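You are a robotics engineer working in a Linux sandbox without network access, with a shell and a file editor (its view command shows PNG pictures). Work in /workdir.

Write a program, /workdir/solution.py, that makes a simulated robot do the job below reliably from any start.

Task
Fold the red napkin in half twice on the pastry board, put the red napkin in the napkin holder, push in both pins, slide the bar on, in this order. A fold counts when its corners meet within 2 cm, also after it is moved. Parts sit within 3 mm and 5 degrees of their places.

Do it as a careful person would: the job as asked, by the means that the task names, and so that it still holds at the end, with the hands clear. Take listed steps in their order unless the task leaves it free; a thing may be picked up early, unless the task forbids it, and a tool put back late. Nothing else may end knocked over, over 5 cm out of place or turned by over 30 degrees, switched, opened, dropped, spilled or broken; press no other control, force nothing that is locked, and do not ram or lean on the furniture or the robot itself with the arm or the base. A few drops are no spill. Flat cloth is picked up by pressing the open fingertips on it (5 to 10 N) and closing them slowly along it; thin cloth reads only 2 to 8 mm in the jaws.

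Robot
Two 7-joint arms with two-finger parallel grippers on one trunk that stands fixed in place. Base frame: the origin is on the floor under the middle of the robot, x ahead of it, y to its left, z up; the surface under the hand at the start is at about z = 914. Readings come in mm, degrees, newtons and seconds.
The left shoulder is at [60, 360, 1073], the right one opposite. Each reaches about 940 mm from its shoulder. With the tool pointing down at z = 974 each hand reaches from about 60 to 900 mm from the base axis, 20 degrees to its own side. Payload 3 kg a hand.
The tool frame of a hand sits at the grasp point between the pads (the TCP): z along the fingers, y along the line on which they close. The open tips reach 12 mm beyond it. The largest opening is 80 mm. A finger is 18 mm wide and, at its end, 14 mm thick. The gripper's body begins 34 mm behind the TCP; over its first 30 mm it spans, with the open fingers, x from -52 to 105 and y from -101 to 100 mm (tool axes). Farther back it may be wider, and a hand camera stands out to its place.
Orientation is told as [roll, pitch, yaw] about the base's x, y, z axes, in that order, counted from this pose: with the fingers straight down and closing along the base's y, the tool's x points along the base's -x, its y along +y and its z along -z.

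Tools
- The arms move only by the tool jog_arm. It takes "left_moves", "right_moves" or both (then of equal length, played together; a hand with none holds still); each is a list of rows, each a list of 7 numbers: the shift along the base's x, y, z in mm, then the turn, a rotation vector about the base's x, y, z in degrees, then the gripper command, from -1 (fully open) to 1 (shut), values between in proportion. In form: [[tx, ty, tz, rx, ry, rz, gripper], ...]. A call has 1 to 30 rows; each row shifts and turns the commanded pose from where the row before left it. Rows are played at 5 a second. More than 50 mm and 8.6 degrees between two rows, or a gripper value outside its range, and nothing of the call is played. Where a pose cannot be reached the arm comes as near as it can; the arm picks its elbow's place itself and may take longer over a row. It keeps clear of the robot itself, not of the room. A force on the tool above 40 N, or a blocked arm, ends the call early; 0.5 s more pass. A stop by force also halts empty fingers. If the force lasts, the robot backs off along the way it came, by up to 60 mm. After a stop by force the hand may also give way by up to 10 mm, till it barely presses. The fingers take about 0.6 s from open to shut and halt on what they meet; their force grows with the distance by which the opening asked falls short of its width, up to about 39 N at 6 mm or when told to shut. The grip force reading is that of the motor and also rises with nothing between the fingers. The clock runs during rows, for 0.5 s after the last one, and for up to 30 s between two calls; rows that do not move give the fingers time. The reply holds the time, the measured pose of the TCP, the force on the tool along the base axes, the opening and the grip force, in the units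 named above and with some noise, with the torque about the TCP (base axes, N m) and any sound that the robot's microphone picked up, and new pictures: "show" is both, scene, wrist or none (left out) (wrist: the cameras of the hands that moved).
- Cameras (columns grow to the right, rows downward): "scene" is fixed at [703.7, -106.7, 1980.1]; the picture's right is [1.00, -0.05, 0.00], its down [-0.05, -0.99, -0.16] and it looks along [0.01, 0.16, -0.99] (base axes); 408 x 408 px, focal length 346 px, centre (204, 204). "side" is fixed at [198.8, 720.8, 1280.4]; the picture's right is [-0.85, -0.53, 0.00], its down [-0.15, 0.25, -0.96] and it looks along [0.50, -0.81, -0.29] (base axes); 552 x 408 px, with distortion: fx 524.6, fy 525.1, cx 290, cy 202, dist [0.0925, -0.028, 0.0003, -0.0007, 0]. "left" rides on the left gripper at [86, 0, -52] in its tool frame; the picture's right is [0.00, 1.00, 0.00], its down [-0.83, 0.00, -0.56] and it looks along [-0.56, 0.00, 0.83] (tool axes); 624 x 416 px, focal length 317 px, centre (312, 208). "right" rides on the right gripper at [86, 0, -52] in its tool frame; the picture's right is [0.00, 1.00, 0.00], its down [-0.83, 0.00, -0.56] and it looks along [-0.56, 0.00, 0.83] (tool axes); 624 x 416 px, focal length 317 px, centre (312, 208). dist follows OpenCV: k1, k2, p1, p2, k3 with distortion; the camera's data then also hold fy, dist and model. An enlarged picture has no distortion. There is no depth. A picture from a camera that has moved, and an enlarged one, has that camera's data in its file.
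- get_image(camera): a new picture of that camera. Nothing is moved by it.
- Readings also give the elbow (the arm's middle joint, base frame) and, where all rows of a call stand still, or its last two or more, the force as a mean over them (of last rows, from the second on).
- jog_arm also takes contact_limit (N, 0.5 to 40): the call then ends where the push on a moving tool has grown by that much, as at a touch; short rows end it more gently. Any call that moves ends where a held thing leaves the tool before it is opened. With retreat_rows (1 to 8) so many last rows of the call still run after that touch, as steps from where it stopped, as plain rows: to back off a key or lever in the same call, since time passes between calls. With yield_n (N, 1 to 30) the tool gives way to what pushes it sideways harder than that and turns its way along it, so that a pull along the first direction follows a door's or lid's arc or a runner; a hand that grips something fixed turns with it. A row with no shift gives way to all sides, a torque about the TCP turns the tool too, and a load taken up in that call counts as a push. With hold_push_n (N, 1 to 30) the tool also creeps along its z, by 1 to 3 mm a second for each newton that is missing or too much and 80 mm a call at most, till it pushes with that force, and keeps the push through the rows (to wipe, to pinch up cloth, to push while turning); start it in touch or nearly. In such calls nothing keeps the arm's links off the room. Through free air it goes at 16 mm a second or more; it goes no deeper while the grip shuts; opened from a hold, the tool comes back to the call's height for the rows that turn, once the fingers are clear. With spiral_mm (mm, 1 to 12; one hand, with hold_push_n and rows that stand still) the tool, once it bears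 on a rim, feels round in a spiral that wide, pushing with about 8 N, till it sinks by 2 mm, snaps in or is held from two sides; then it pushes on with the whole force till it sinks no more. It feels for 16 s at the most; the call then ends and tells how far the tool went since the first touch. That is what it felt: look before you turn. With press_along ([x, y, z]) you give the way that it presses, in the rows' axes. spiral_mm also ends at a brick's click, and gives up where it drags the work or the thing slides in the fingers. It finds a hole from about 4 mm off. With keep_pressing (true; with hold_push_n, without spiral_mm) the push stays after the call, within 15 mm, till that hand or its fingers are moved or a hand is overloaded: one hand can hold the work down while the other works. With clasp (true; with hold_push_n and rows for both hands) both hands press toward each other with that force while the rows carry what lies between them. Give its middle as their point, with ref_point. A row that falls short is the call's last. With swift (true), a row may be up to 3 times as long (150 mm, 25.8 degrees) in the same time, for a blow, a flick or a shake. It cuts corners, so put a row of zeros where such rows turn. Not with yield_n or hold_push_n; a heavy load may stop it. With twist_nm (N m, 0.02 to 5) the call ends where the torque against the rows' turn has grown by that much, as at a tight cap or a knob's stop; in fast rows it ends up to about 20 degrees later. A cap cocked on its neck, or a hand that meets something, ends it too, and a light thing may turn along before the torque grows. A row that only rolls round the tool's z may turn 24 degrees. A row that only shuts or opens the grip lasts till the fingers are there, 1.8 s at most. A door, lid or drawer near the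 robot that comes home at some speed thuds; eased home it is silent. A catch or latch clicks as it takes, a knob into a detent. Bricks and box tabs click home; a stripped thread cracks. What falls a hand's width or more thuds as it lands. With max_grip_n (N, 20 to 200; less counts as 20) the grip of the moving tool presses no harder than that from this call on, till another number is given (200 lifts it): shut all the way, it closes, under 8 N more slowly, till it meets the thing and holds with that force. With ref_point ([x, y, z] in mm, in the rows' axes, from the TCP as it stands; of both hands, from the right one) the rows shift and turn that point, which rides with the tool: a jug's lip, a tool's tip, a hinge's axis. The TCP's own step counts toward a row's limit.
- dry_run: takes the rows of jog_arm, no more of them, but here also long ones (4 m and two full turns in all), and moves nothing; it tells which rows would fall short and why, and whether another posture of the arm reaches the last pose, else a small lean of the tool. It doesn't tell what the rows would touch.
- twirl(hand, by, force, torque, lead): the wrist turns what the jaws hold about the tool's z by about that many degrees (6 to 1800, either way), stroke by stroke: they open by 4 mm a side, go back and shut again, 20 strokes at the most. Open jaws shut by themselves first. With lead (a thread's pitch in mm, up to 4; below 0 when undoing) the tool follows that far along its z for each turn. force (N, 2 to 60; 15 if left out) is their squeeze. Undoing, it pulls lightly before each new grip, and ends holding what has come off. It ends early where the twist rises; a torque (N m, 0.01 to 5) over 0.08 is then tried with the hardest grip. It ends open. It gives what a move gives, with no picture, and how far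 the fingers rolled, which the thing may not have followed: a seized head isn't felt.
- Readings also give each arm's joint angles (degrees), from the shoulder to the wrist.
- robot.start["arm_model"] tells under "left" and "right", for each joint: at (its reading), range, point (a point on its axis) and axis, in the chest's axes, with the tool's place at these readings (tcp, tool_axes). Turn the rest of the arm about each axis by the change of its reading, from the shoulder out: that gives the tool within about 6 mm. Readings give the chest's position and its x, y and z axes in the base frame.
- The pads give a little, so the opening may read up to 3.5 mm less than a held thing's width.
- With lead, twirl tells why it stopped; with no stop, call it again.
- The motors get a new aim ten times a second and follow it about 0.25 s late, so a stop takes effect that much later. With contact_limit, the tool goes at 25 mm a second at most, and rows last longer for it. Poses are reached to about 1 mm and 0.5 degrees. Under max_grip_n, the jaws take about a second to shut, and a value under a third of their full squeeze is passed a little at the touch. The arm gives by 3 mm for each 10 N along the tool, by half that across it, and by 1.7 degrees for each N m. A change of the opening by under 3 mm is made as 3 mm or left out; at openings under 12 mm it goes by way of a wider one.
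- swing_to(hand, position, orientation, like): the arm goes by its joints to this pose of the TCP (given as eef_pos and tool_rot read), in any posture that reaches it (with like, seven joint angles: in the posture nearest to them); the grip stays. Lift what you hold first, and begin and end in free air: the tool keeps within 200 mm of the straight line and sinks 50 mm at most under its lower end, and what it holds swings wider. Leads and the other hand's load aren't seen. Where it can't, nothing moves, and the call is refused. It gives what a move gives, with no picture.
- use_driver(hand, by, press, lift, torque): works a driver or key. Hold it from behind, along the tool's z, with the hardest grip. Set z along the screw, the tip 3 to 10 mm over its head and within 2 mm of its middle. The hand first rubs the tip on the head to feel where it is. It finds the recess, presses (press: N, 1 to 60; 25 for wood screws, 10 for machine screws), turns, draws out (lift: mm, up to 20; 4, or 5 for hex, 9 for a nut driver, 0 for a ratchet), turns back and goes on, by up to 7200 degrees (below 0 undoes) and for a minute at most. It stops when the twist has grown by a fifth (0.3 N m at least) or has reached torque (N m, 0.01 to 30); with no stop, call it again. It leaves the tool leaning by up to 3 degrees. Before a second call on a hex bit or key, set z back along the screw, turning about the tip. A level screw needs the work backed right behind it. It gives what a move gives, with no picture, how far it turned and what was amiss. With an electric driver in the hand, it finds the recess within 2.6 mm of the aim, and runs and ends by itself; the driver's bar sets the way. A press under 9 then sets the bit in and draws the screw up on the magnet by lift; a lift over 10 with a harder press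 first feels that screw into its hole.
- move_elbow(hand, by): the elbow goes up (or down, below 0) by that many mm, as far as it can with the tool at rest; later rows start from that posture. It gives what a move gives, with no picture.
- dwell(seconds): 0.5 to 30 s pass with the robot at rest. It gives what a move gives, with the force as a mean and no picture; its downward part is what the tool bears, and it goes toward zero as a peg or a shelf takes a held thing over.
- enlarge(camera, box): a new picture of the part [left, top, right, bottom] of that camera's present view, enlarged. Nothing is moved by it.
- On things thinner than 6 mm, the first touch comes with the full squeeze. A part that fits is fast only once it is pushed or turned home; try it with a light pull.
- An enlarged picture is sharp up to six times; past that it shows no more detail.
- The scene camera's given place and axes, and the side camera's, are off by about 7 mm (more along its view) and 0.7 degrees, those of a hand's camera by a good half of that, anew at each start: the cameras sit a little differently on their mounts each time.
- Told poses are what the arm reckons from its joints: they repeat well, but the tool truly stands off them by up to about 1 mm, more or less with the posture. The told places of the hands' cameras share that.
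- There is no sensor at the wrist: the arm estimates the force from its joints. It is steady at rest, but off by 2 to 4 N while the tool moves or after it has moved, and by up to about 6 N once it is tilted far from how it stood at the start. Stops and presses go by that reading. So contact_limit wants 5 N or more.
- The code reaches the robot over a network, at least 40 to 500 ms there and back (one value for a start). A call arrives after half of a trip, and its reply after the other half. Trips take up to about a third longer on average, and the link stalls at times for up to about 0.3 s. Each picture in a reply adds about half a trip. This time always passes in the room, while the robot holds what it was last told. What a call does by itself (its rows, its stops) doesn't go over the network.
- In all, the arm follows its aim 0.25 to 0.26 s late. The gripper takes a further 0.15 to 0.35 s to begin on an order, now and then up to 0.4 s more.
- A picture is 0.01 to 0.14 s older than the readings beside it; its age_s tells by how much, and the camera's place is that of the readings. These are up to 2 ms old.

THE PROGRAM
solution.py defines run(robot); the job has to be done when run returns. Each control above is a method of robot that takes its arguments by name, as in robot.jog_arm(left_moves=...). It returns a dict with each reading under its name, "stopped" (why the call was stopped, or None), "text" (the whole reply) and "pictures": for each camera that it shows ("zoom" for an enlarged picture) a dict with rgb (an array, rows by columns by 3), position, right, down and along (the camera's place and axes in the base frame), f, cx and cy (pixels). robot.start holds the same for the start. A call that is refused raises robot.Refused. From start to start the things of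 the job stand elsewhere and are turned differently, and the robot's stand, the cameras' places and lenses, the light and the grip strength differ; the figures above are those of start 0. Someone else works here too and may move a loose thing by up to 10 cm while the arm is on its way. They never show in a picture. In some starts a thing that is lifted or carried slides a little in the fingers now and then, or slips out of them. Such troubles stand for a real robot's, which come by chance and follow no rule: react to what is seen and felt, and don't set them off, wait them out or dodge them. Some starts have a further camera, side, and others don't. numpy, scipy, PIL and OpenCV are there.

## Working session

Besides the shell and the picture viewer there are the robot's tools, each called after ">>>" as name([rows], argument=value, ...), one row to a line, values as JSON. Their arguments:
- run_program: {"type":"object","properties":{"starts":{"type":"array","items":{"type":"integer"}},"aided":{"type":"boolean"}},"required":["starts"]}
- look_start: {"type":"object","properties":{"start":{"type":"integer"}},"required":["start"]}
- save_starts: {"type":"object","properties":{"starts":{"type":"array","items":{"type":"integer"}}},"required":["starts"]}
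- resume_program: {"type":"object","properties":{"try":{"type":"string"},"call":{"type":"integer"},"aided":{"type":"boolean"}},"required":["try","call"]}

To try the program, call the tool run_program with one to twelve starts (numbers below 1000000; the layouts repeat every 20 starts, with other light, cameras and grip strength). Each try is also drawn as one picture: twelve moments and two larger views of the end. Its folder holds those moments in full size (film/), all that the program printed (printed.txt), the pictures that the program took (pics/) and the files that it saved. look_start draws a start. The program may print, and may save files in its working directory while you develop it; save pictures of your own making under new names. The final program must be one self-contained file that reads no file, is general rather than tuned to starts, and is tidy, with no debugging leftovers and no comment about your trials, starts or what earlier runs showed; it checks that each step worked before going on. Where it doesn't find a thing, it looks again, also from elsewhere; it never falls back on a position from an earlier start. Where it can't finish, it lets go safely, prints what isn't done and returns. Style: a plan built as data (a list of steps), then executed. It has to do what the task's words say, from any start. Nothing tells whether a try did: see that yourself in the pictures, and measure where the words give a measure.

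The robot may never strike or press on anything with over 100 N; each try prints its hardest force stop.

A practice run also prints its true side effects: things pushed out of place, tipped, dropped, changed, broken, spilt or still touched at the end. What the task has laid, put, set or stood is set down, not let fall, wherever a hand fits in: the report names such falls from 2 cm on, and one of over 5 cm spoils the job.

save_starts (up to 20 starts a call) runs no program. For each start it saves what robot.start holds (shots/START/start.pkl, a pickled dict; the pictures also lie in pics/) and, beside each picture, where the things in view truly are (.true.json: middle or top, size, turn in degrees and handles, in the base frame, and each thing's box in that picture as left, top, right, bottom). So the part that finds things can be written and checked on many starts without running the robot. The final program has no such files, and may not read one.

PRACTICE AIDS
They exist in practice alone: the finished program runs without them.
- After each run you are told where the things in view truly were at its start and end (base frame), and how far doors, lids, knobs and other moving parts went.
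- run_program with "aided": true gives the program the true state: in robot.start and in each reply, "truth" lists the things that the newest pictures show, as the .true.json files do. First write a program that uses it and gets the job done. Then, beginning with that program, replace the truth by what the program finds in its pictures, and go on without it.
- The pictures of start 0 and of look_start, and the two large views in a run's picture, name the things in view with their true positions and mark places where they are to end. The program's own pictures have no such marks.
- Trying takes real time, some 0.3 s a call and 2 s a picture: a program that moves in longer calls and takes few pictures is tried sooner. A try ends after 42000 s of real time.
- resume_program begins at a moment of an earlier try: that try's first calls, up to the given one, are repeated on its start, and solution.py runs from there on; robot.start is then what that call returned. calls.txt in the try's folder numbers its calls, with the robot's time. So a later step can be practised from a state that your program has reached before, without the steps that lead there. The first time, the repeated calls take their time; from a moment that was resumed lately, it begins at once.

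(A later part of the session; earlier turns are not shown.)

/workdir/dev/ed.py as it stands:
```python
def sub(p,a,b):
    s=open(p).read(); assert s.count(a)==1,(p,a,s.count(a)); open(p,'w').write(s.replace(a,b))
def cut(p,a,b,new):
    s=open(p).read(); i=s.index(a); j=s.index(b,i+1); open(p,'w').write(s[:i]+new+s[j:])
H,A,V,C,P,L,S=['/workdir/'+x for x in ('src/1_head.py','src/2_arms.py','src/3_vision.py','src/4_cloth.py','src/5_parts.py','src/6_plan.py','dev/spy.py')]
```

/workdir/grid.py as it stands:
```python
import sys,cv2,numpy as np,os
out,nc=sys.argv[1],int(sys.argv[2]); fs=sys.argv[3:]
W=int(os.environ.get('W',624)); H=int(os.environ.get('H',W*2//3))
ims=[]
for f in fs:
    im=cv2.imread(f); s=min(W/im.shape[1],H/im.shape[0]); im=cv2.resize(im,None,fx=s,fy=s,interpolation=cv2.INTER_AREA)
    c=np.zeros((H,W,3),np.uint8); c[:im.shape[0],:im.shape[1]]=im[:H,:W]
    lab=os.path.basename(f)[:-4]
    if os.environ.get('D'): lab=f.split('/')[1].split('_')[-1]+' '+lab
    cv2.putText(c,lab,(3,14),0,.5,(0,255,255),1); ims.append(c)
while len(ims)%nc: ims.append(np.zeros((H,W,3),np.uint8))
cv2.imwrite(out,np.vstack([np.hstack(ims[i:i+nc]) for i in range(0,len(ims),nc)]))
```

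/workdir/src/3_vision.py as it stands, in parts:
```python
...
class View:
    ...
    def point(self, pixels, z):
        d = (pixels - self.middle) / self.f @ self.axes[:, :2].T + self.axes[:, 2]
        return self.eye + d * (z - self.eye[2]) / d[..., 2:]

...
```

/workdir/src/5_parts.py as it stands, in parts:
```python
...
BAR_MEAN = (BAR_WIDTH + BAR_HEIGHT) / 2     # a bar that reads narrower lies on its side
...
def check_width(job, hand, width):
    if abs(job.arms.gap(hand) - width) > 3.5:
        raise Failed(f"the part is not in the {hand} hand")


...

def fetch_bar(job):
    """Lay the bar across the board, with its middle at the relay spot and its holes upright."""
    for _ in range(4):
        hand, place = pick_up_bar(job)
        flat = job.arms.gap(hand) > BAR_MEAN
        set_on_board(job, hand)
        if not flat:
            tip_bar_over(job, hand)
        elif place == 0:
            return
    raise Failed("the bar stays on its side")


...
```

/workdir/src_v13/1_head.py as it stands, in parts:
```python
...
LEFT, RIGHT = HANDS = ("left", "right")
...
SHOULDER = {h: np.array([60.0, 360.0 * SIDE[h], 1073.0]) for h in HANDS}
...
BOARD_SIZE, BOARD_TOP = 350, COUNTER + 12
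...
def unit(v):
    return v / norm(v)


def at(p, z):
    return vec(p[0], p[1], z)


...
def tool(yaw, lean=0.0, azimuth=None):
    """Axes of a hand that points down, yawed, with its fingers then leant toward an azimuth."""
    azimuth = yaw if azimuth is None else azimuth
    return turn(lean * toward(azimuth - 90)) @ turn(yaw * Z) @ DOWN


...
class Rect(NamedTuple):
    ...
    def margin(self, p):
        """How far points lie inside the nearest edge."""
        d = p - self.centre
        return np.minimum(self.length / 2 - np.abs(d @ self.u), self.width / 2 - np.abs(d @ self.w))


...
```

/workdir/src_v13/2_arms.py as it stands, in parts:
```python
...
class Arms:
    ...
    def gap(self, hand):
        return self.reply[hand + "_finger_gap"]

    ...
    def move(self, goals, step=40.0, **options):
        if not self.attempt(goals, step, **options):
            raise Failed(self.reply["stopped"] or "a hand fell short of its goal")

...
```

>>> run_program(starts=[484,485,486,487,488,489,490,491,493,496,498,500])

```text
start 484: the program ran to its end; ended at 388 s after 221 calls; force stops 0; side effects: none; picture: runs/083_start484/film.png
truly, at the start (base frame, mm): red napkin middle [714.0, 8.0, 928.0], its own corners [[561.0, 148.0, 927.0], [568.0, -133.0, 927.0], [864.0, -136.0, 926.0], [859.0, 158.0, 927.0]], 98% lying open; pastry board top [716.0, 43.0, 926.0], turned -91.0 degrees; napkin holder top [690.0, -300.0, 922.0], turned 0.0 degrees; weight bar middle [689.0, 304.0, 923.0], turned 2.0 degrees; brass pin middle [613.0, 409.0, 946.0], turned -127.0 degrees; brass pin middle [653.0, 379.0, 946.0], turned -127.0 degrees; pin block middle [633.0, 394.0, 924.0], turned -37.0 degrees; bottle stopper middle [661.0,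 254.0, 924.0], turned -174.0 degrees; napkin holder middle [690.0, -300.0, 927.0], turned 0.0 degrees; pastry board middle [716.0, 43.0, 920.0], turned -91.0 degrees
truly, at the end (base frame, mm): red napkin middle [692.0, -303.0, 924.0], its own corners [[763.0, -231.0, 925.0], [760.0, -233.0, 924.0], [764.0, -235.0, 923.0], [763.0, -231.0, 926.0]], 26% lying open; pastry board top [716.0, 42.0, 926.0], turned -91.0 degrees; napkin holder top [690.0, -301.0, 922.0], turned 0.0 degrees; weight bar middle [689.0, -301.0, 949.0], turned 0.0 degrees; brass pin middle [574.0, -301.0, 950.0], turned -132.0 degrees; brass pin middle [806.0, -300.0, 950.0], turned -130.0 degrees; pin block middle [633.0, 394.0, 924.0], turned -37.0 degrees; napkin holder middle [690.0, -301.0, 927.0], turned 0.0 degrees; bottle stopper middle [661.0, 254.0, 924.0], turned -174.0 degrees; cutlery drawer middle [736.0, -255.0, 786.0], slid to 0.0 (shut 0.0, open 380.0); pastry board middle [716.0, 42.0, 920.0], turned -91.0 degrees; towel drawer middle [737.0, 172.0, 787.0], slid to 0.0 (shut 0.0, open 380.0); wrap drawer middle [740.0, 527.0, 789.0], slid to 0.0 (shut 0.0, open 380.0); tea towel middle [960.0, 502.0, 917.0], its own corners [[793.0, 616.0, 915.0], [795.0, 611.0, 917.0], [802.0, 612.0, 918.0], [806.0, 612.0, 920.0]], 27% lying open
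truly, parts that move: cutlery drawer slides from 0 (shut) to 380 (open) mm: 0 at the start, 0 to 0 on the way, 0 at the end; towel drawer slides from 0 (shut) to 380 (open) mm: 0 at the start, 0 to 0 on the way, 0 at the end; wrap drawer slides from 0 (shut) to 380 (open) mm: 0 at the start, 0 to 0 on the way, 0 at the end
slide the bar on: the bar is not in view
Done.

start 485: the program ran to its end; ended at 302 s after 187 calls; force stops 0; side effects: none; picture: runs/083_start485/film.png
truly, at the start (base frame, mm): red napkin middle [722.0, 29.0, 928.0], its own corners [[573.0, 172.0, 927.0], [573.0, -108.0, 927.0], [869.0, -119.0, 927.0], [871.0, 175.0, 927.0]], 96% lying open; pastry board top [730.0, 24.0, 926.0], turned -93.0 degrees; napkin holder top [690.0, -300.0, 922.0], turned 0.0 degrees; weight bar middle [722.0, 313.0, 923.0], turned 5.0 degrees; brass pin middle [602.0, 401.0, 946.0], turned -60.0 degrees; brass pin middle [646.0, 426.0, 946.0], turned -60.0 degrees; napkin holder middle [690.0, -300.0, 927.0], turned 0.0 degrees; bottle stopper middle [661.0, 253.0, 924.0], turned -174.0 degrees; pin block middle [624.0, 414.0, 924.0], turned 30.0 degrees; pastry board middle [730.0, 24.0, 920.0], turned -93.0 degrees
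truly, at the end (base frame, mm): red napkin middle [693.0, -303.0, 924.0], its own corners [[765.0, -233.0, 925.0], [761.0, -234.0, 924.0], [766.0, -237.0, 923.0], [765.0, -232.0, 926.0]], 26% lying open; pastry board top [728.0, 19.0, 926.0], turned -93.0 degrees; napkin holder top [690.0, -300.0, 922.0], turned 0.0 degrees; weight bar middle [688.0, -301.0, 949.0], turned 0.0 degrees; brass pin middle [806.0, -300.0, 950.0], turned -73.0 degrees; brass pin middle [574.0, -300.0, 950.0], turned -72.0 degrees; pin block middle [624.0, 414.0, 924.0], turned 30.0 degrees; napkin holder middle [690.0, -300.0, 927.0], turned 0.0 degrees; bottle stopper middle [661.0, 253.0, 924.0], turned -174.0 degrees; cutlery drawer middle [736.0, -255.0, 786.0], slid to 0.0 (shut 0.0, open 380.0); towel drawer middle [737.0, 172.0, 787.0], slid to 0.0 (shut 0.0, open 380.0); pastry board middle [728.0, 19.0, 920.0], turned -93.0 degrees; wrap drawer middle [740.0, 527.0, 789.0], slid to 0.0 (shut 0.0, open 380.0); tea towel middle [960.0, 501.0, 917.0], its own corners [[793.0, 615.0, 915.0], [795.0, 611.0, 917.0], [802.0, 612.0, 918.0], [807.0, 612.0, 920.0]], 27% lying open
truly, parts that move: cutlery drawer slides from 0 (shut) to 380 (open) mm: 0 at the start, 0 to 0 on the way, 0 at the end; towel drawer slides from 0 (shut) to 380 (open) mm: 0 at the start, 0 to 0 on the way, 0 at the end; wrap drawer slides from 0 (shut) to 380 (open) mm: 0 at the start, 0 to 0 on the way, 0 at the end
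Done.

start 486: the program ran to its end; ended at 297 s after 199 calls; force stops 0; side effects: none; picture: runs/083_start486/film.png
truly, at the start (base frame, mm): red napkin middle [724.0, -9.0, 926.0], its own corners [[575.0, 132.0, 915.0], [580.0, -149.0, 915.0], [873.0, -154.0, 927.0], [870.0, 140.0, 927.0]], 97% lying open; pastry board top [807.0, -38.0, 926.0], turned -90.0 degrees; napkin holder top [690.0, -350.0, 922.0], turned 0.0 degrees; weight bar middle [669.0, 257.0, 923.0], turned 4.0 degrees; brass pin middle [705.0, 327.0, 946.0], turned -57.0 degrees; brass pin middle [747.0, 355.0, 946.0], turned -57.0 degrees; bottle stopper middle [661.0, 204.0, 924.0], turned -174.0 degrees; pin block middle [726.0, 341.0, 924.0], turned 33.0 degrees; napkin holder middle [690.0, -350.0, 927.0], turned 0.0 degrees
truly, at the end (base frame, mm): red napkin middle [694.0, -353.0, 924.0], its own corners [[764.0, -282.0, 925.0], [762.0, -285.0, 924.0], [767.0, -286.0, 923.0], [765.0, -281.0, 926.0]], 26% lying open; pastry board top [807.0, -38.0, 926.0], turned -90.0 degrees; napkin holder top [690.0, -350.0, 922.0], turned 0.0 degrees; weight bar middle [691.0, -351.0, 949.0], turned 0.0 degrees; brass pin middle [806.0, -351.0, 950.0], turned -55.0 degrees; brass pin middle [574.0, -350.0, 950.0], turned -52.0 degrees; napkin holder middle [690.0, -350.0, 927.0], turned 0.0 degrees; pin block middle [728.0, 341.0, 924.0], turned 33.0 degrees; bottle stopper middle [661.0, 204.0, 924.0], turned -174.0 degrees; cutlery drawer middle [736.0, -305.0, 786.0], slid to 0.0 (shut 0.0, open 380.0); wrap drawer middle [740.0, 477.0, 789.0], slid to 0.0 (shut 0.0, open 380.0); towel drawer middle [737.0, 122.0, 787.0], slid to 0.0 (shut 0.0, open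 380.0); pastry board middle [807.0, -38.0, 920.0], turned -90.0 degrees; tea towel middle [960.0, 452.0, 917.0], its own corners [[793.0, 566.0, 915.0], [795.0, 561.0, 917.0], [802.0, 562.0, 918.0], [806.0, 562.0, 920.0]], 27% lying open
truly, parts that move: cutlery drawer slides from 0 (shut) to 380 (open) mm: 0 at the start, 0 to 0 on the way, 0 at the end; towel drawer slides from 0 (shut) to 380 (open) mm: 0 at the start, 0 to 0 on the way, 0 at the end; wrap drawer slides from 0 (shut) to 380 (open) mm: 0 at the start, 0 to 0 on the way, 0 at the end
Done.

start 487: the program ran to its end; ended at 621 s after 438 calls; force stops 0; side effects: none; picture: runs/083_start487/film.png
truly, at the start (base frame, mm): red napkin middle [752.0, -31.0, 927.0], its own corners [[602.0, 110.0, 920.0], [606.0, -171.0, 927.0], [902.0, -176.0, 927.0], [898.0, 118.0, 927.0]], 98% lying open; pastry board top [784.0, -22.0, 926.0], turned -93.0 degrees; napkin holder top [690.0, -350.0, 922.0], turned 0.0 degrees; weight bar middle [572.0, 313.0, 923.0], turned 88.0 degrees; brass pin middle [673.0, 274.0, 946.0], turned -74.0 degrees; brass pin middle [721.0, 288.0, 946.0], turned -74.0 degrees; napkin holder middle [690.0, -350.0, 927.0], turned 0.0 degrees; bottle stopper middle [661.0, 203.0, 924.0], turned -174.0 degrees; pin block middle [697.0, 281.0, 924.0], turned 16.0 degrees; pastry board middle [784.0, -22.0, 920.0], turned -93.0 degrees; cutlery drawer middle [736.0, -305.0, 786.0], slid to 0.0 (shut 0.0, open 380.0)
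truly, at the end (base frame, mm): red napkin middle [694.0, -351.0, 924.0], its own corners [[765.0, -280.0, 925.0], [763.0, -283.0, 924.0], [767.0, -284.0, 923.0], [765.0, -280.0, 926.0]], 27% lying open; pastry board top [784.0, -24.0, 926.0], turned -93.0 degrees; napkin holder top [691.0, -351.0, 922.0], turned -1.0 degrees; weight bar middle [691.0, -351.0, 949.0], turned 180.0 degrees; brass pin middle [808.0, -352.0, 950.0], turned 14.0 degrees; brass pin middle [576.0, -349.0, 950.0], turned -76.0 degrees; napkin holder middle [691.0, -351.0, 927.0], turned -1.0 degrees; pin block middle [697.0, 281.0, 924.0], turned 16.0 degrees; bottle stopper middle [661.0, 203.0, 924.0], turned -174.0 degrees; cutlery drawer middle [736.0, -305.0, 786.0], slid to 0.0 (shut 0.0, open 380.0); wrap drawer middle [740.0, 477.0, 789.0], slid to 0.0 (shut 0.0, open 380.0); towel drawer middle [737.0, 122.0, 787.0], slid to 0.0 (shut 0.0, open 380.0); pastry board middle [784.0, -24.0, 920.0], turned -93.0 degrees; tea towel middle [960.0, 451.0, 917.0], its own corners [[793.0, 565.0, 915.0], [795.0, 561.0, 917.0], [802.0, 562.0, 918.0], [807.0, 562.0, 920.0]], 27% lying open
truly, parts that move: cutlery drawer slides from 0 (shut) to 380 (open) mm: 0 at the start, 0 to 0 on the way, 0 at the end; towel drawer slides from 0 (shut) to 380 (open) mm: 0 at the start, 0 to 0 on the way, 0 at the end; wrap drawer slides from 0 (shut) to 380 (open) mm: 0 at the start, 0 to 0 on the way, 0 at the end
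put in the far pin: stopped in row 3 (right hand): the held thing left the tool; the commanded pose is now the measured one
put in the far pin: stopped in row 9 (right hand): the held thing left the tool; the commanded pose is now the measured one
put in the far pin: the part is not in the right hand
put in the far pin: the part is not in the right hand
put in the far pin: the part is not in the right hand
put in the far pin: stopped in row 5 (right hand): the held thing left the tool; the commanded pose is now the measured one
put in the far pin: stopped in row 2 (right hand): the held thing left the tool; the commanded pose is now the measured one
slide the bar on: stopped in row 5 (right hand): the held thing left the tool; the commanded pose is now the measured one
Done.

start 488: the program ran to its end; ended at 381 s after 231 calls; force stops 0; side effects: none; picture: runs/083_start488/film.png
truly, at the start (base frame, mm): red napkin middle [757.0, 6.0, 927.0], its own corners [[610.0, 152.0, 927.0], [606.0, -129.0, 924.0], [901.0, -144.0, 927.0], [908.0, 149.0, 927.0]], 98% lying open; pastry board top [794.0, 11.0, 926.0], turned -88.0 degrees; napkin holder top [690.0, -300.0, 922.0], turned 0.0 degrees; weight bar middle [708.0, 317.0, 923.0], turned 4.0 degrees; brass pin middle [576.0, 423.0, 946.0], turned -117.0 degrees; brass pin middle [621.0, 401.0, 946.0], turned -117.0 degrees; bottle stopper middle [661.0, 253.0, 924.0], turned -174.0 degrees; pin block middle [598.0, 412.0, 924.0], turned -27.0 degrees; napkin holder middle [690.0, -300.0, 927.0], turned 0.0 degrees; towel drawer middle [737.0, 172.0, 787.0], slid to 0.0 (shut 0.0, open 380.0); pastry board middle [794.0, 11.0, 920.0], turned -88.0 degrees
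truly, at the end (base frame, mm): red napkin middle [693.0, -302.0, 924.0], its own corners [[766.0, -232.0, 925.0], [761.0, -233.0, 924.0], [767.0, -237.0, 923.0], [766.0, -231.0, 926.0]], 26% lying open; pastry board top [794.0, 8.0, 926.0], turned -88.0 degrees; napkin holder top [689.0, -301.0, 922.0], turned 0.0 degrees; weight bar middle [689.0, -301.0, 949.0], turned 0.0 degrees; brass pin middle [573.0, -301.0, 950.0], turned 45.0 degrees; brass pin middle [805.0, -300.0, 950.0], turned -105.0 degrees; pin block middle [595.0, 412.0, 924.0], turned -27.0 degrees; napkin holder middle [689.0, -301.0, 927.0], turned 0.0 degrees; bottle stopper middle [661.0, 253.0, 924.0], turned -174.0 degrees; cutlery drawer middle [736.0, -255.0, 786.0], slid to 0.0 (shut 0.0, open 380.0); towel drawer middle [737.0, 172.0, 787.0], slid to 0.0 (shut 0.0, open 380.0); wrap drawer middle [740.0, 527.0, 789.0], slid to 0.0 (shut 0.0, open 380.0); pastry board middle [794.0, 8.0, 920.0], turned -88.0 degrees; tea towel middle [960.0, 501.0, 917.0], its own corners [[793.0, 615.0, 915.0], [795.0, 611.0, 917.0], [802.0, 612.0, 918.0], [807.0, 612.0, 920.0]], 27% lying open
truly, parts that move: towel drawer slides from 0 (shut) to 380 (open) mm: 0 at the start, 0 to 0 on the way, 0 at the end; cutlery drawer slides from 0 (shut) to 380 (open) mm: 0 at the start, 0 to 0 on the way, 0 at the end; wrap drawer slides from 0 (shut) to 380 (open) mm: 0 at the start, 0 to 0 on the way, 0 at the end
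put in the near pin: stopped in row 15 (left hand): the held thing left the tool; the commanded pose is now the measured one
Done.

start 489: the program ran to its end; ended at 365 s after 225 calls; force stops 0; side effects: none; picture: runs/083_start489/film.png
truly, at the start (base frame, mm): red napkin middle [746.0, 9.0, 928.0], its own corners [[603.0, 159.0, 927.0], [591.0, -122.0, 927.0], [887.0, -144.0, 927.0], [901.0, 149.0, 926.0]], 98% lying open; pastry board top [714.0, 13.0, 926.0], turned -91.0 degrees; napkin holder top [690.0, -300.0, 922.0], turned 0.0 degrees; weight bar middle [822.0, 307.0, 923.0], turned 4.0 degrees; brass pin middle [677.0, 406.0, 946.0], turned -117.0 degrees; brass pin middle [722.0, 383.0, 946.0], turned -117.0 degrees; napkin holder middle [690.0, -300.0, 927.0], turned 0.0 degrees; pastry board middle [714.0, 13.0, 920.0], turned -91.0 degrees; bottle stopper middle [661.0, 253.0, 924.0], turned -174.0 degrees; cutlery drawer middle [736.0, -255.0, 786.0], slid to 0.0 (shut 0.0, open 380.0); pin block middle [699.0, 394.0, 924.0], turned -27.0 degrees
truly, at the end (base frame, mm): red napkin middle [691.0, -304.0, 924.0], its own corners [[762.0, -233.0, 925.0], [758.0, -233.0, 924.0], [764.0, -236.0, 923.0], [763.0, -232.0, 926.0]], 26% lying open; pastry board top [713.0, 9.0, 926.0], turned -91.0 degrees; napkin holder top [690.0, -300.0, 922.0], turned 0.0 degrees; weight bar middle [689.0, -300.0, 949.0], turned 1.0 degrees; brass pin middle [574.0, -300.0, 950.0], turned -115.0 degrees; brass pin middle [806.0, -299.0, 950.0], turned -118.0 degrees; napkin holder middle [690.0, -300.0, 927.0], turned 0.0 degrees; bottle stopper middle [661.0, 253.0, 924.0], turned -174.0 degrees; pin block middle [698.0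, 395.0, 924.0], turned -27.0 degrees; cutlery drawer middle [736.0, -255.0, 786.0], slid to 0.0 (shut 0.0, open 380.0); towel drawer middle [737.0, 172.0, 787.0], slid to 0.0 (shut 0.0, open 380.0); pastry board middle [713.0, 9.0, 920.0], turned -91.0 degrees; wrap drawer middle [740.0, 527.0, 789.0], slid to 0.0 (shut 0.0, open 380.0); tea towel middle [960.0, 501.0, 917.0], its own corners [[793.0, 615.0, 915.0], [795.0, 611.0, 917.0], [802.0, 612.0, 918.0], [807.0, 612.0, 920.0]], 27% lying open
truly, parts that move: cutlery drawer slides from 0 (shut) to 380 (open) mm: 0 at the start, 0 to 0 on the way, 0 at the end; towel drawer slides from 0 (shut) to 380 (open) mm: 0 at the start, 0 to 0 on the way, 0 at the end; wrap drawer slides from 0 (shut) to 380 (open) mm: 0 at the start, 0 to 0 on the way, 0 at the end
slide the bar on: the bar has been moved
Done.

start 490: the program ran to its end; ended at 332 s after 195 calls; force stops 0; side effects: none; picture: runs/083_start490/film.png
truly, at the start (base frame, mm): red napkin middle [727.0, 42.0, 928.0], its own corners [[573.0, 180.0, 927.0], [582.0, -100.0, 927.0], [879.0, -101.0, 927.0], [871.0, 193.0, 927.0]], 98% lying open; pastry board top [730.0, 16.0, 926.0], turned -88.0 degrees; napkin holder top [690.0, -300.0, 922.0], turned 0.0 degrees; weight bar middle [750.0, 328.0, 923.0], turned 0.0 degrees; brass pin middle [622.0, 393.0, 946.0], turned -83.0 degrees; brass pin middle [672.0, 399.0, 946.0], turned -83.0 degrees; bottle stopper middle [661.0, 253.0, 924.0], turned -174.0 degrees; napkin holder middle [690.0, -300.0, 927.0], turned 0.0 degrees; pin block middle [647.0, 396.0, 924.0], turned 7.0 degrees; pastry board middle [730.0, 16.0, 920.0], turned -88.0 degrees
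truly, at the end (base frame, mm): red napkin middle [695.0, -302.0, 924.0], its own corners [[767.0, -231.0, 925.0], [765.0, -232.0, 924.0], [770.0, -236.0, 923.0], [767.0, -230.0, 926.0]], 27% lying open; pastry board top [730.0, 14.0, 926.0], turned -87.0 degrees; napkin holder top [693.0, -301.0, 922.0], turned 0.0 degrees; weight bar middle [692.0, -300.0, 949.0], turned 0.0 degrees; brass pin middle [808.0, -301.0, 950.0], turned -73.0 degrees; brass pin middle [576.0, -300.0, 950.0], turned -13.0 degrees; pin block middle [650.0, 396.0, 924.0], turned 7.0 degrees; napkin holder middle [693.0, -301.0, 927.0], turned 0.0 degrees; bottle stopper middle [661.0, 253.0, 924.0], turned -174.0 degrees; cutlery drawer middle [736.0, -255.0, 786.0], slid to 0.0 (shut 0.0, open 380.0); towel drawer middle [737.0, 172.0, 787.0], slid to 0.0 (shut 0.0, open 380.0); pastry board middle [730.0, 14.0, 920.0], turned -87.0 degrees; wrap drawer middle [740.0, 527.0, 789.0], slid to 0.0 (shut 0.0, open 380.0); tea towel middle [960.0, 501.0, 917.0], its own corners [[793.0, 615.0, 915.0], [795.0, 611.0, 917.0], [802.0, 612.0, 918.0], [807.0, 612.0, 920.0]], 27% lying open
truly, parts that move: cutlery drawer slides from 0 (shut) to 380 (open) mm: 0 at the start, 0 to 0 on the way, 0 at the end; towel drawer slides from 0 (shut) to 380 (open) mm: 0 at the start, 0 to 0 on the way, 0 at the end; wrap drawer slides from 0 (shut) to 380 (open) mm: 0 at the start, 0 to 0 on the way, 0 at the end
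Done.

start 491: the program ran to its end; ended at 275 s after 184 calls; force stops 0; side effects: none; picture: runs/083_start491/film.png
truly, at the start (base frame, mm): red napkin middle [728.0, 9.0, 928.0], its own corners [[563.0, 133.0, 927.0], [596.0, -146.0, 927.0], [892.0, -120.0, 927.0], [858.0, 172.0, 927.0]], 98% lying open; pastry board top [736.0, 25.0, 926.0], turned -88.0 degrees; napkin holder top [690.0, -300.0, 922.0], turned 0.0 degrees; weight bar middle [727.0, 319.0, 923.0], turned 6.0 degrees; brass pin middle [599.0, 405.0, 946.0], turned -109.0 degrees; brass pin middle [647.0, 388.0, 946.0], turned -109.0 degrees; napkin holder middle [690.0, -300.0, 927.0], turned 0.0 degrees; bottle stopper middle [661.0, 253.0, 924.0], turned -174.0 degrees; pin block middle [623.0, 396.0, 924.0], turned -19.0 degrees; pastry board middle [736.0, 25.0, 920.0], turned -88.0 degrees
truly, at the end (base frame, mm): red napkin middle [692.0, -302.0, 924.0], its own corners [[762.0, -229.0, 925.0], [759.0, -231.0, 924.0], [764.0, -234.0, 923.0], [763.0, -230.0, 926.0]], 26% lying open; pastry board top [736.0, 25.0, 926.0], turned -88.0 degrees; napkin holder top [689.0, -300.0, 922.0], turned 0.0 degrees; weight bar middle [689.0, -301.0, 949.0], turned 0.0 degrees; brass pin middle [574.0, -300.0, 950.0], turned -105.0 degrees; brass pin middle [806.0, -300.0, 950.0], turned -105.0 degrees; pin block middle [621.0, 397.0, 924.0], turned -19.0 degrees; napkin holder middle [689.0, -300.0, 927.0], turned 0.0 degrees; bottle stopper middle [661.0, 253.0, 924.0], turned -174.0 degrees; cutlery drawer middle [736.0, -255.0, 786.0], slid to 0.0 (shut 0.0, open 380.0); towel drawer middle [737.0, 172.0, 787.0], slid to 0.0 (shut 0.0, open 380.0); pastry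 board middle [736.0, 25.0, 920.0], turned -88.0 degrees; tea towel middle [960.0, 501.0, 917.0], its own corners [[793.0, 615.0, 915.0], [795.0, 611.0, 917.0], [802.0, 612.0, 918.0], [807.0, 612.0, 920.0]], 27% lying open
truly, parts that move: cutlery drawer slides from 0 (shut) to 380 (open) mm: 0 at the start, 0 to 0 on the way, 0 at the end; towel drawer slides from 0 (shut) to 380 (open) mm: 0 at the start, 0 to 0 on the way, 0 at the end; wrap drawer slides from 0 (shut) to 380 (open) mm: 0 at the start, 0 to 0 on the way, 0 at the end
Done.

start 493: the program ran to its end; ended at 352 s after 235 calls; force stops 0; side effects: bottle stopper was pushed out of place; picture: runs/083_start493/film.png
truly, at the start (base frame, mm): red napkin middle [744.0, -12.0, 928.0], its own corners [[596.0, 133.0, 927.0], [593.0, -148.0, 927.0], [889.0, -161.0, 927.0], [894.0, 132.0, 927.0]], 99% lying open; pastry board top [763.0, -20.0, 926.0], turned -87.0 degrees; napkin holder top [690.0, -350.0, 922.0], turned 0.0 degrees; weight bar middle [701.0, 270.0, 923.0], turned 5.0 degrees; brass pin middle [646.0, 379.0, 946.0], turned -100.0 degrees; brass pin middle [696.0, 371.0, 946.0], turned -100.0 degrees; napkin holder middle [690.0, -350.0, 927.0], turned 0.0 degrees; bottle stopper middle [661.0, 203.0, 924.0], turned -174.0 degrees; pin block middle [671.0, 375.0, 924.0], turned -10.0 degrees; pastry board middle [763.0, -20.0, 920.0], turned -87.0 degrees
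truly, at the end (base frame, mm): red napkin middle [691.0, -350.0, 924.0], its own corners [[763.0, -279.0, 925.0], [759.0, -280.0, 924.0], [764.0, -281.0, 923.0], [763.0, -278.0, 925.0]], 24% lying open; pastry board top [764.0, -21.0, 926.0], turned -86.0 degrees; napkin holder top [690.0, -350.0, 922.0], turned 0.0 degrees; weight bar middle [688.0, -351.0, 949.0], turned 0.0 degrees; brass pin middle [573.0, -350.0, 950.0], turned -104.0 degrees; brass pin middle [805.0, -350.0, 950.0], turned -101.0 degrees; pin block middle [670.0, 375.0, 924.0], turned -10.0 degrees; napkin holder middle [690.0, -350.0, 927.0], turned 0.0 degrees; bottle stopper middle [655.0, 194.0, 924.0], turned 136.0 degrees; pastry board middle [764.0, -21.0, 920.0], turned -86.0 degrees; tea towel middle [960.0, 451.0, 917.0], its own corners [[793.0, 565.0, 915.0], [795.0, 561.0, 917.0], [802.0, 562.0, 918.0], [807.0, 562.0, 920.0]], 27% lying open
truly, parts that move: cutlery drawer slides from 0 (shut) to 380 (open) mm: 0 at the start, 0 to 0 on the way, 0 at the end; towel drawer slides from 0 (shut) to 380 (open) mm: 0 at the start, 0 to 0 on the way, 0 at the end; wrap drawer slides from 0 (shut) to 380 (open) mm: 0 at the start, 0 to 0 on the way, 0 at the end
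slide the bar on: stopped in row 5 (left hand): the held thing left the tool; the commanded pose is now the measured one
Done.

start 496: the program ran to its end; ended at 467 s after 320 calls; force stops 0; side effects: none; picture: runs/083_start496/film.png
truly, at the start (base frame, mm): red napkin middle [745.0, 10.0, 927.0], its own corners [[586.0, 139.0, 915.0], [609.0, -141.0, 927.0], [905.0, -123.0, 927.0], [879.0, 169.0, 927.0]], 97% lying open; pastry board top [787.0, 7.0, 926.0], turned -89.0 degrees; napkin holder top [690.0, -300.0, 922.0], turned 0.0 degrees; weight bar middle [672.0, 322.0, 923.0], turned 6.0 degrees; brass pin middle [706.0, 423.0, 946.0], turned -108.0 degrees; brass pin middle [754.0, 407.0, 946.0], turned -108.0 degrees; napkin holder middle [690.0, -300.0, 927.0], turned 0.0 degrees; bottle stopper middle [661.0, 253.0, 924.0], turned -174.0 degrees; pastry board middle [787.0, 7.0, 920.0], turned -89.0 degrees; pin block middle [730.0, 415.0, 924.0], turned -18.0 degrees; cutlery drawer middle [736.0, -255.0, 786.0], slid to 0.0 (shut 0.0, open 380.0)
truly, at the end (base frame, mm): red napkin middle [693.0, -304.0, 924.0], its own corners [[765.0, -233.0, 925.0], [761.0, -235.0, 924.0], [766.0, -237.0, 923.0], [765.0, -232.0, 926.0]], 26% lying open; pastry board top [787.0, 7.0, 926.0], turned -89.0 degrees; napkin holder top [690.0, -300.0, 922.0], turned 0.0 degrees; weight bar middle [689.0, -301.0, 949.0], turned 0.0 degrees; brass pin middle [574.0, -300.0, 950.0], turned -135.0 degrees; brass pin middle [806.0, -300.0, 950.0], turned -105.0 degrees; napkin holder middle [690.0, -300.0, 927.0], turned 0.0 degrees; bottle stopper middle [661.0, 253.0, 924.0], turned -174.0 degrees; pin block middle [731.0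, 415.0, 924.0], turned -18.0 degrees; cutlery drawer middle [736.0, -255.0, 786.0], slid to 0.0 (shut 0.0, open 380.0); towel drawer middle [737.0, 172.0, 787.0], slid to 0.0 (shut 0.0, open 380.0); wrap drawer middle [740.0, 527.0, 789.0], slid to 0.0 (shut 0.0, open 380.0); pastry board middle [787.0, 7.0, 920.0], turned -89.0 degrees; tea towel middle [960.0, 501.0, 917.0], its own corners [[793.0, 615.0, 915.0], [795.0, 611.0, 917.0], [802.0, 612.0, 918.0], [807.0, 612.0, 920.0]], 27% lying open
truly, parts that move: cutlery drawer slides from 0 (shut) to 380 (open) mm: 0 at the start, 0 to 0 on the way, 0 at the end; towel drawer slides from 0 (shut) to 380 (open) mm: 0 at the start, 0 to 0 on the way, 0 at the end; wrap drawer slides from 0 (shut) to 380 (open) mm: 0 at the start, 0 to 0 on the way, 0 at the end
put in the near pin: stopped in row 4 (right hand): the held thing left the tool; the commanded pose is now the measured one
put in the near pin: stopped in row 6 (right hand): the held thing left the tool; the commanded pose is now the measured one
put in the near pin: stopped in row 3 (right hand): the held thing left the tool; the commanded pose is now the measured one
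put in the near pin: the part is not in the right hand
Done.

start 498: the program ran to its end; ended at 418 s after 286 calls; force stops 0; side effects: none; picture: runs/083_start498/film.png
truly, at the start (base frame, mm): red napkin middle [742.0, 34.0, 928.0], its own corners [[587.0, 171.0, 927.0], [599.0, -110.0, 927.0], [895.0, -107.0, 927.0], [885.0, 186.0, 927.0]], 98% lying open; pastry board top [775.0, 18.0, 926.0], turned -87.0 degrees; napkin holder top [690.0, -300.0, 922.0], turned 0.0 degrees; weight bar middle [697.0, 303.0, 923.0], turned -2.0 degrees; brass pin middle [636.0, 379.0, 946.0], turned -85.0 degrees; brass pin middle [686.0, 383.0, 946.0], turned -85.0 degrees; napkin holder middle [690.0, -300.0, 927.0], turned 0.0 degrees; pin block middle [661.0, 381.0, 924.0], turned 5.0 degrees; bottle stopper middle [661.0, 253.0, 924.0], turned -174.0 degrees; pastry board middle [775.0, 18.0, 920.0], turned -87.0 degrees; cutlery drawer middle [736.0, -255.0, 786.0], slid to 0.0 (shut 0.0, open 380.0)
truly, at the end (base frame, mm): red napkin middle [692.0, -302.0, 924.0], its own corners [[762.0, -230.0, 925.0], [760.0, -232.0, 924.0], [765.0, -234.0, 923.0], [763.0, -230.0, 926.0]], 26% lying open; pastry board top [775.0, 18.0, 926.0], turned -87.0 degrees; napkin holder top [690.0, -300.0, 922.0], turned 0.0 degrees; weight bar middle [689.0, -300.0, 949.0], turned 1.0 degrees; brass pin middle [806.0, -300.0, 950.0], turned -15.0 degrees; brass pin middle [574.0, -300.0, 950.0], turned -75.0 degrees; pin block middle [660.0, 381.0, 924.0], turned 5.0 degrees; napkin holder middle [690.0, -300.0, 927.0], turned 0.0 degrees; bottle stopper middle [661.0, 253.0, 924.0], turned -174.0 degrees; cutlery drawer middle [736.0, -255.0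, 786.0], slid to 0.0 (shut 0.0, open 380.0); towel drawer middle [737.0, 172.0, 787.0], slid to 0.0 (shut 0.0, open 380.0); pastry board middle [775.0, 18.0, 920.0], turned -87.0 degrees; tea towel middle [960.0, 501.0, 917.0], its own corners [[793.0, 615.0, 915.0], [795.0, 611.0, 917.0], [802.0, 612.0, 918.0], [807.0, 612.0, 920.0]], 27% lying open
truly, parts that move: cutlery drawer slides from 0 (shut) to 380 (open) mm: 0 at the start, 0 to 0 on the way, 0 at the end; towel drawer slides from 0 (shut) to 380 (open) mm: 0 at the start, 0 to 0 on the way, 0 at the end; wrap drawer slides from 0 (shut) to 380 (open) mm: 0 at the start, 0 to 0 on the way, 0 at the end
put in the far pin: stopped in row 4 (left hand): the held thing left the tool; the commanded pose is now the measured one
put in the near pin: stopped in row 3 (right hand): the held thing left the tool; the commanded pose is now the measured one
slide the bar on: stopped in row 11 (left hand): the held thing left the tool; the commanded pose is now the measured one
Done.

start 500: the program ran to its end; ended at 396 s after 259 calls; force stops 1, the hardest at 40 N; side effects: none; picture: runs/083_start500/film.png
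truly, at the start (base frame, mm): red napkin middle [755.0, 17.0, 927.0], its own corners [[606.0, 157.0, 915.0], [612.0, -124.0, 915.0], [905.0, -128.0, 927.0], [900.0, 166.0, 927.0]], 97% lying open; pastry board top [809.0, 14.0, 926.0], turned -89.0 degrees; napkin holder top [690.0, -300.0, 922.0], turned 0.0 degrees; weight bar middle [666.0, 314.0, 923.0], turned -3.0 degrees; brass pin middle [647.0, 370.0, 946.0], turned -92.0 degrees; brass pin middle [697.0, 368.0, 946.0], turned -92.0 degrees; bottle stopper middle [661.0, 253.0, 924.0], turned -174.0 degrees; pin block middle [672.0, 369.0, 924.0], turned -2.0 degrees; napkin holder middle [690.0, -300.0, 927.0], turned 0.0 degrees; pastry board middle [809.0, 14.0, 920.0], turned -89.0 degrees; towel drawer middle [737.0, 172.0, 787.0], slid to 0.0 (shut 0.0, open 380.0); cutlery drawer middle [736.0, -255.0, 786.0], slid to 0.0 (shut 0.0, open 380.0)
truly, at the end (base frame, mm): 
truly, parts that move: towel drawer slides from 0 (shut) to 380 (open) mm: 0 at the start, 0 to 0 on the way, 0 at the end; cutlery drawer slides from 0 (shut) to 380 (open) mm: 0 at the start, 0 to 0 on the way, 0 at the end; wrap drawer slides from 0 (shut) to 380 (open) mm: 0 at the start, 0 to 0 on the way, 0 at the end
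put in the near pin: stopped in row 1 (right hand): the held thing left the tool; the commanded pose is now the measured one
slide the bar on: stopped in row 5 (left hand): the held thing left the tool; the commanded pose is now the measured one
Done.
```

View /workdir/runs/083_start500/film.png

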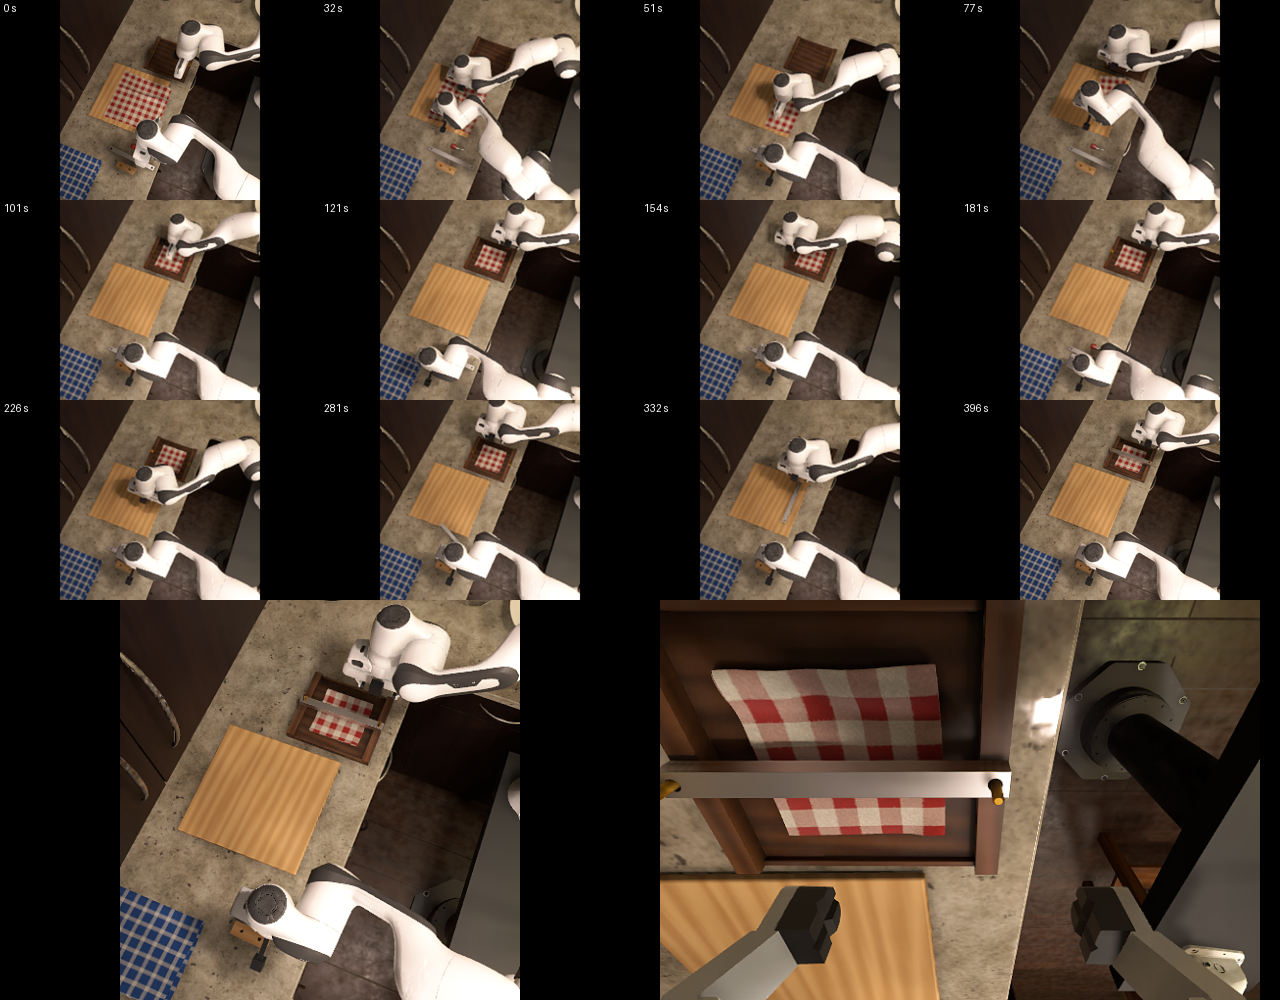

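```bash
cd /workdir; ls runs/083_start493/pics | grep png | tail -22 | tr '\n' ' '; echo; ls runs/083_start500/pics | grep png | tail -22 | tr '\n' ' '; echo; ls runs/082_start466/pics | grep png | tail -28 | tr '\n' ' '
```

```text
170_right.png 172_right.png 178_right.png 180_left.png 182_left.png 197_right.png 199_left.png 200_right.png 203_left.png 205_left.png 207_left.png 209_left.png 227_left.png 228_right.png 231_right.png 233_right.png 235_right.png 251_left.png 252_right.png 257_left.png 261_right.png 270_right.png 
197_right.png 199_right.png 205_right.png 207_left.png 209_left.png 225_right.png 227_left.png 228_right.png 230_left.png 232_left.png 234_left.png 236_left.png 254_left.png 255_right.png 257_left.png 260_right.png 262_right.png 278_left.png 279_right.png 283_left.png 288_right.png 297_right.png 
258_left.png 260_left.png 270_left.png 271_right.png 273_left.png 275_left.png 282_left.png 283_right.png 285_left.png 287_left.png 289_left.png 292_left.png 294_left.png 296_left.png 316_left.png 317_right.png 320_right.png 322_right.png 340_left.png 341_right.png 343_right.png 345_right.png 348_right.png 362_left.png 363_right.png 368_left.png 372_right.png 383_right.png 
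```

```bash
cd /workdir && A=runs/083_start493/pics; B=runs/083_start500/pics; C=runs/082_start466/pics; W=400 python3 grid.py v/g.png 4 $A/182_left.png $A/199_left.png $A/209_left.png $A/227_left.png $B/209_left.png $B/227_left.png $B/236_left.png $B/254_left.png $C/260_left.png $C/270_left.png $C/296_left.png $C/316_left.png
```

```text
(no output)
```

View /workdir/v/g.png

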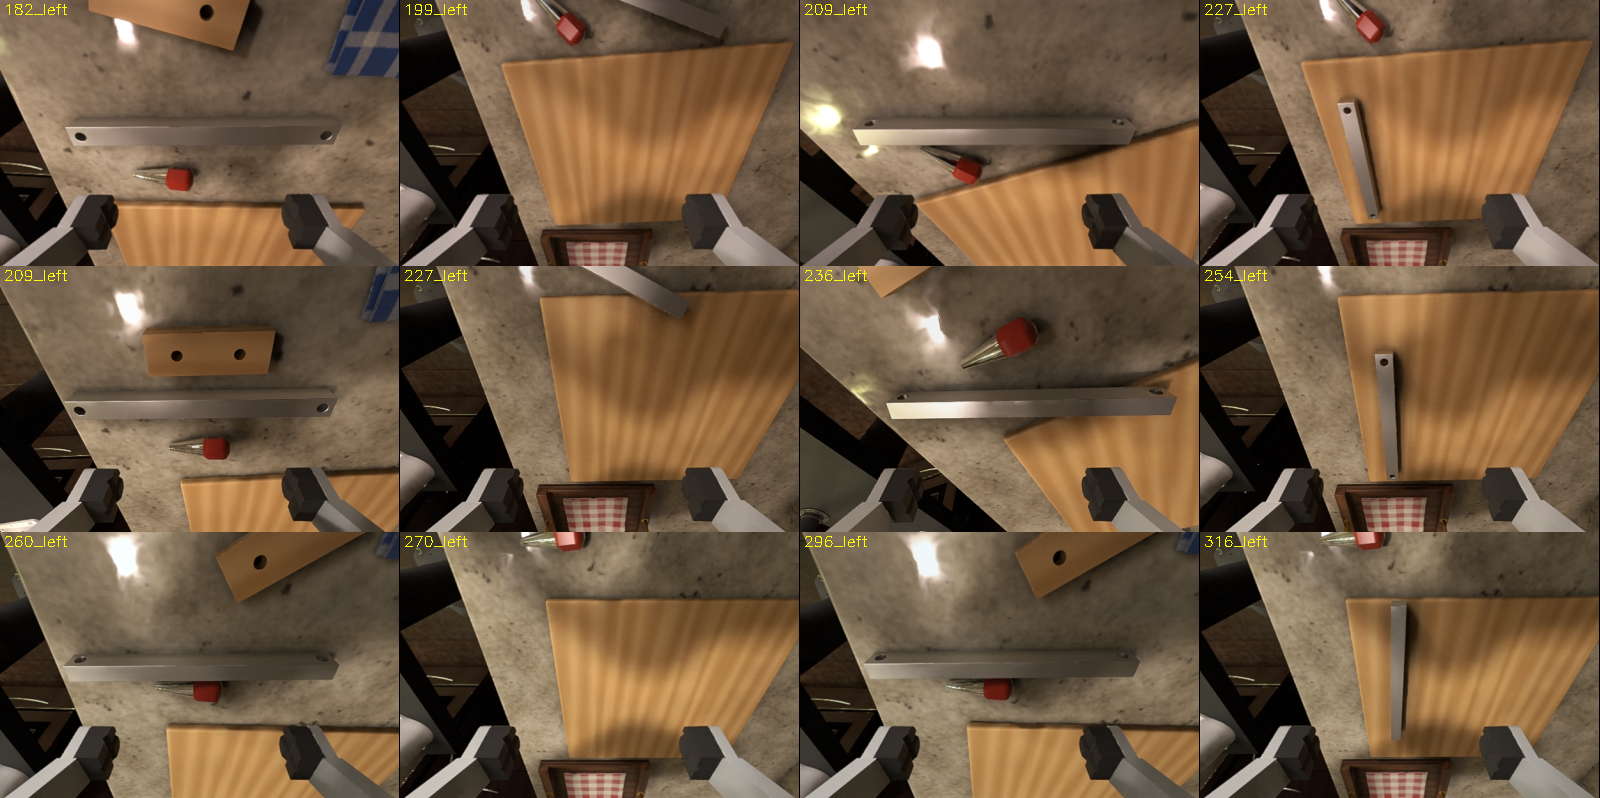

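```bash
cd /workdir && cp -r src src_v14 && python3 - <<'E'
exec(open('dev/ed.py').read())
sub(P,'''def fetch_bar(job):
''','''def swing_out(job):
    """Draw the bar out along itself and swing it to the board, round what lies in between."""
    arms, start = job.arms, job.arms.aim[LEFT][0]
    out, over = [at(SHOULDER[LEFT] + 735 * unit(at(p - SHOULDER[LEFT], 0)), start[2])
                 for p in (start + 100 * X, job.board.point(0, BOARD_SIZE / 2 - 70))]
    arms.move({LEFT: (out, None)}, step=30)
    arms.move({LEFT: (over, tool(job.board.yaw - 90))}, step=30)
    check_width(job, LEFT, BAR_MEAN)


def fetch_bar(job):
''')
sub(P,'''        flat = job.arms.gap(hand) > BAR_MEAN
''','''        flat = job.arms.gap(hand) > BAR_MEAN
        crosswise = abs(job.arms.aim[hand][1][0, 0]) > 0.7
        if hand == LEFT and crosswise and job.board.margin(job.last_seen) < -60:
            swing_out(job)
''')
E
cat build.py; cat dev/vary.py; ls dev; ls runs/080_start446 | grep -v "^v[0-9]"; grep -n "STEP" runs/080_start446/log.txt | tail -4
```

```text
"""build.py final | dev [first last [statefile]]"""
import sys,glob
src=''.join(open(f).read() for f in sorted(glob.glob('/workdir/src/[0-9]_*.py')))
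a=sys.argv[1:]
if a[0]=='dev':
    st=[open(f,'rb').read() for f in a[3:]]
    src+=f"\n\nFIRST,LAST,STATE={a[1] if len(a)>1 else 0},{a[2] if len(a)>2 else 99},{st!r}\n"+open('/workdir/dev/vary.py').read()+open('/workdir/dev/spy.py').read()
compile(src,'solution.py','exec'); open('/workdir/solution.py','w').write(src); print(len(src.splitlines()),'lines')
SHOTS=[]
PROBE=[]
TRACE=['fit_mount','find_board','napkin_rect','find_holder','upright_pins','exact_socket','find_bar','bar_on_board','lying_pin','find_checks']
def VARY(key): pass
b1.py
b2.py
b3.py
b4.py
b5.py
b6.py
b7.py
b8.py
bars.pkl
base.py
c1.py
c2.py
cal.py
centre.py
col.py
e1.py
e10.py
e11.py
e12.py
e13.py
e14.py
e2.py
e3.py
e4.py
e5.py
e6.py
e7.py
e8.py
e9.py
ed.py
ends.py
f1.py
f2.py
f3.py
f4.py
fq.py
g2.py
g3.py
g4.py
g5.py
gv.sh
h1.py
h2.py
h3.py
h4.py
h5.py
h6.py
ids.py
lib.py
lp2.py
lp3.py
p1.py
p2.py
ps2.py
raw.py
res.py
spy.py
sv.py
t1.py
t2.py
t3.py
t4.py
t5.py
t6.py
tab.py
tab2.py
top.py
two.py
vary.py
vary0.py
vary1.py
vary12.py
vary19.py
vary24.py
vary26.py
vary60.py
calls.txt
film
film.png
log.txt
pics
printed.txt
solution.py
state_0.pkl
state_108.pkl
state_110.pkl
state_12.pkl
state_15.pkl
state_160.pkl
state_174.pkl
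state_176.pkl
state_184.pkl
state_203.pkl
state_205.pkl
state_207.pkl
state_210.pkl
state_212.pkl
state_228.pkl
state_251.pkl
state_253.pkl
state_255.pkl
state_258.pkl
state_260.pkl
state_274.pkl
state_287.pkl
state_292.pkl
state_294.pkl
state_30.pkl
state_310.pkl
state_320.pkl
state_33.pkl
state_330.pkl
state_332.pkl
state_48.pkl
state_51.pkl
state_53.pkl
state_65.pkl
state_67.pkl
state_69.pkl
state_86.pkl
state_88.pkl
318:STEP put in the near pin call 210
382:STEP push the near pin home call 253
391:STEP slide the bar on call 258
494:STEP take the hands away call 332
```

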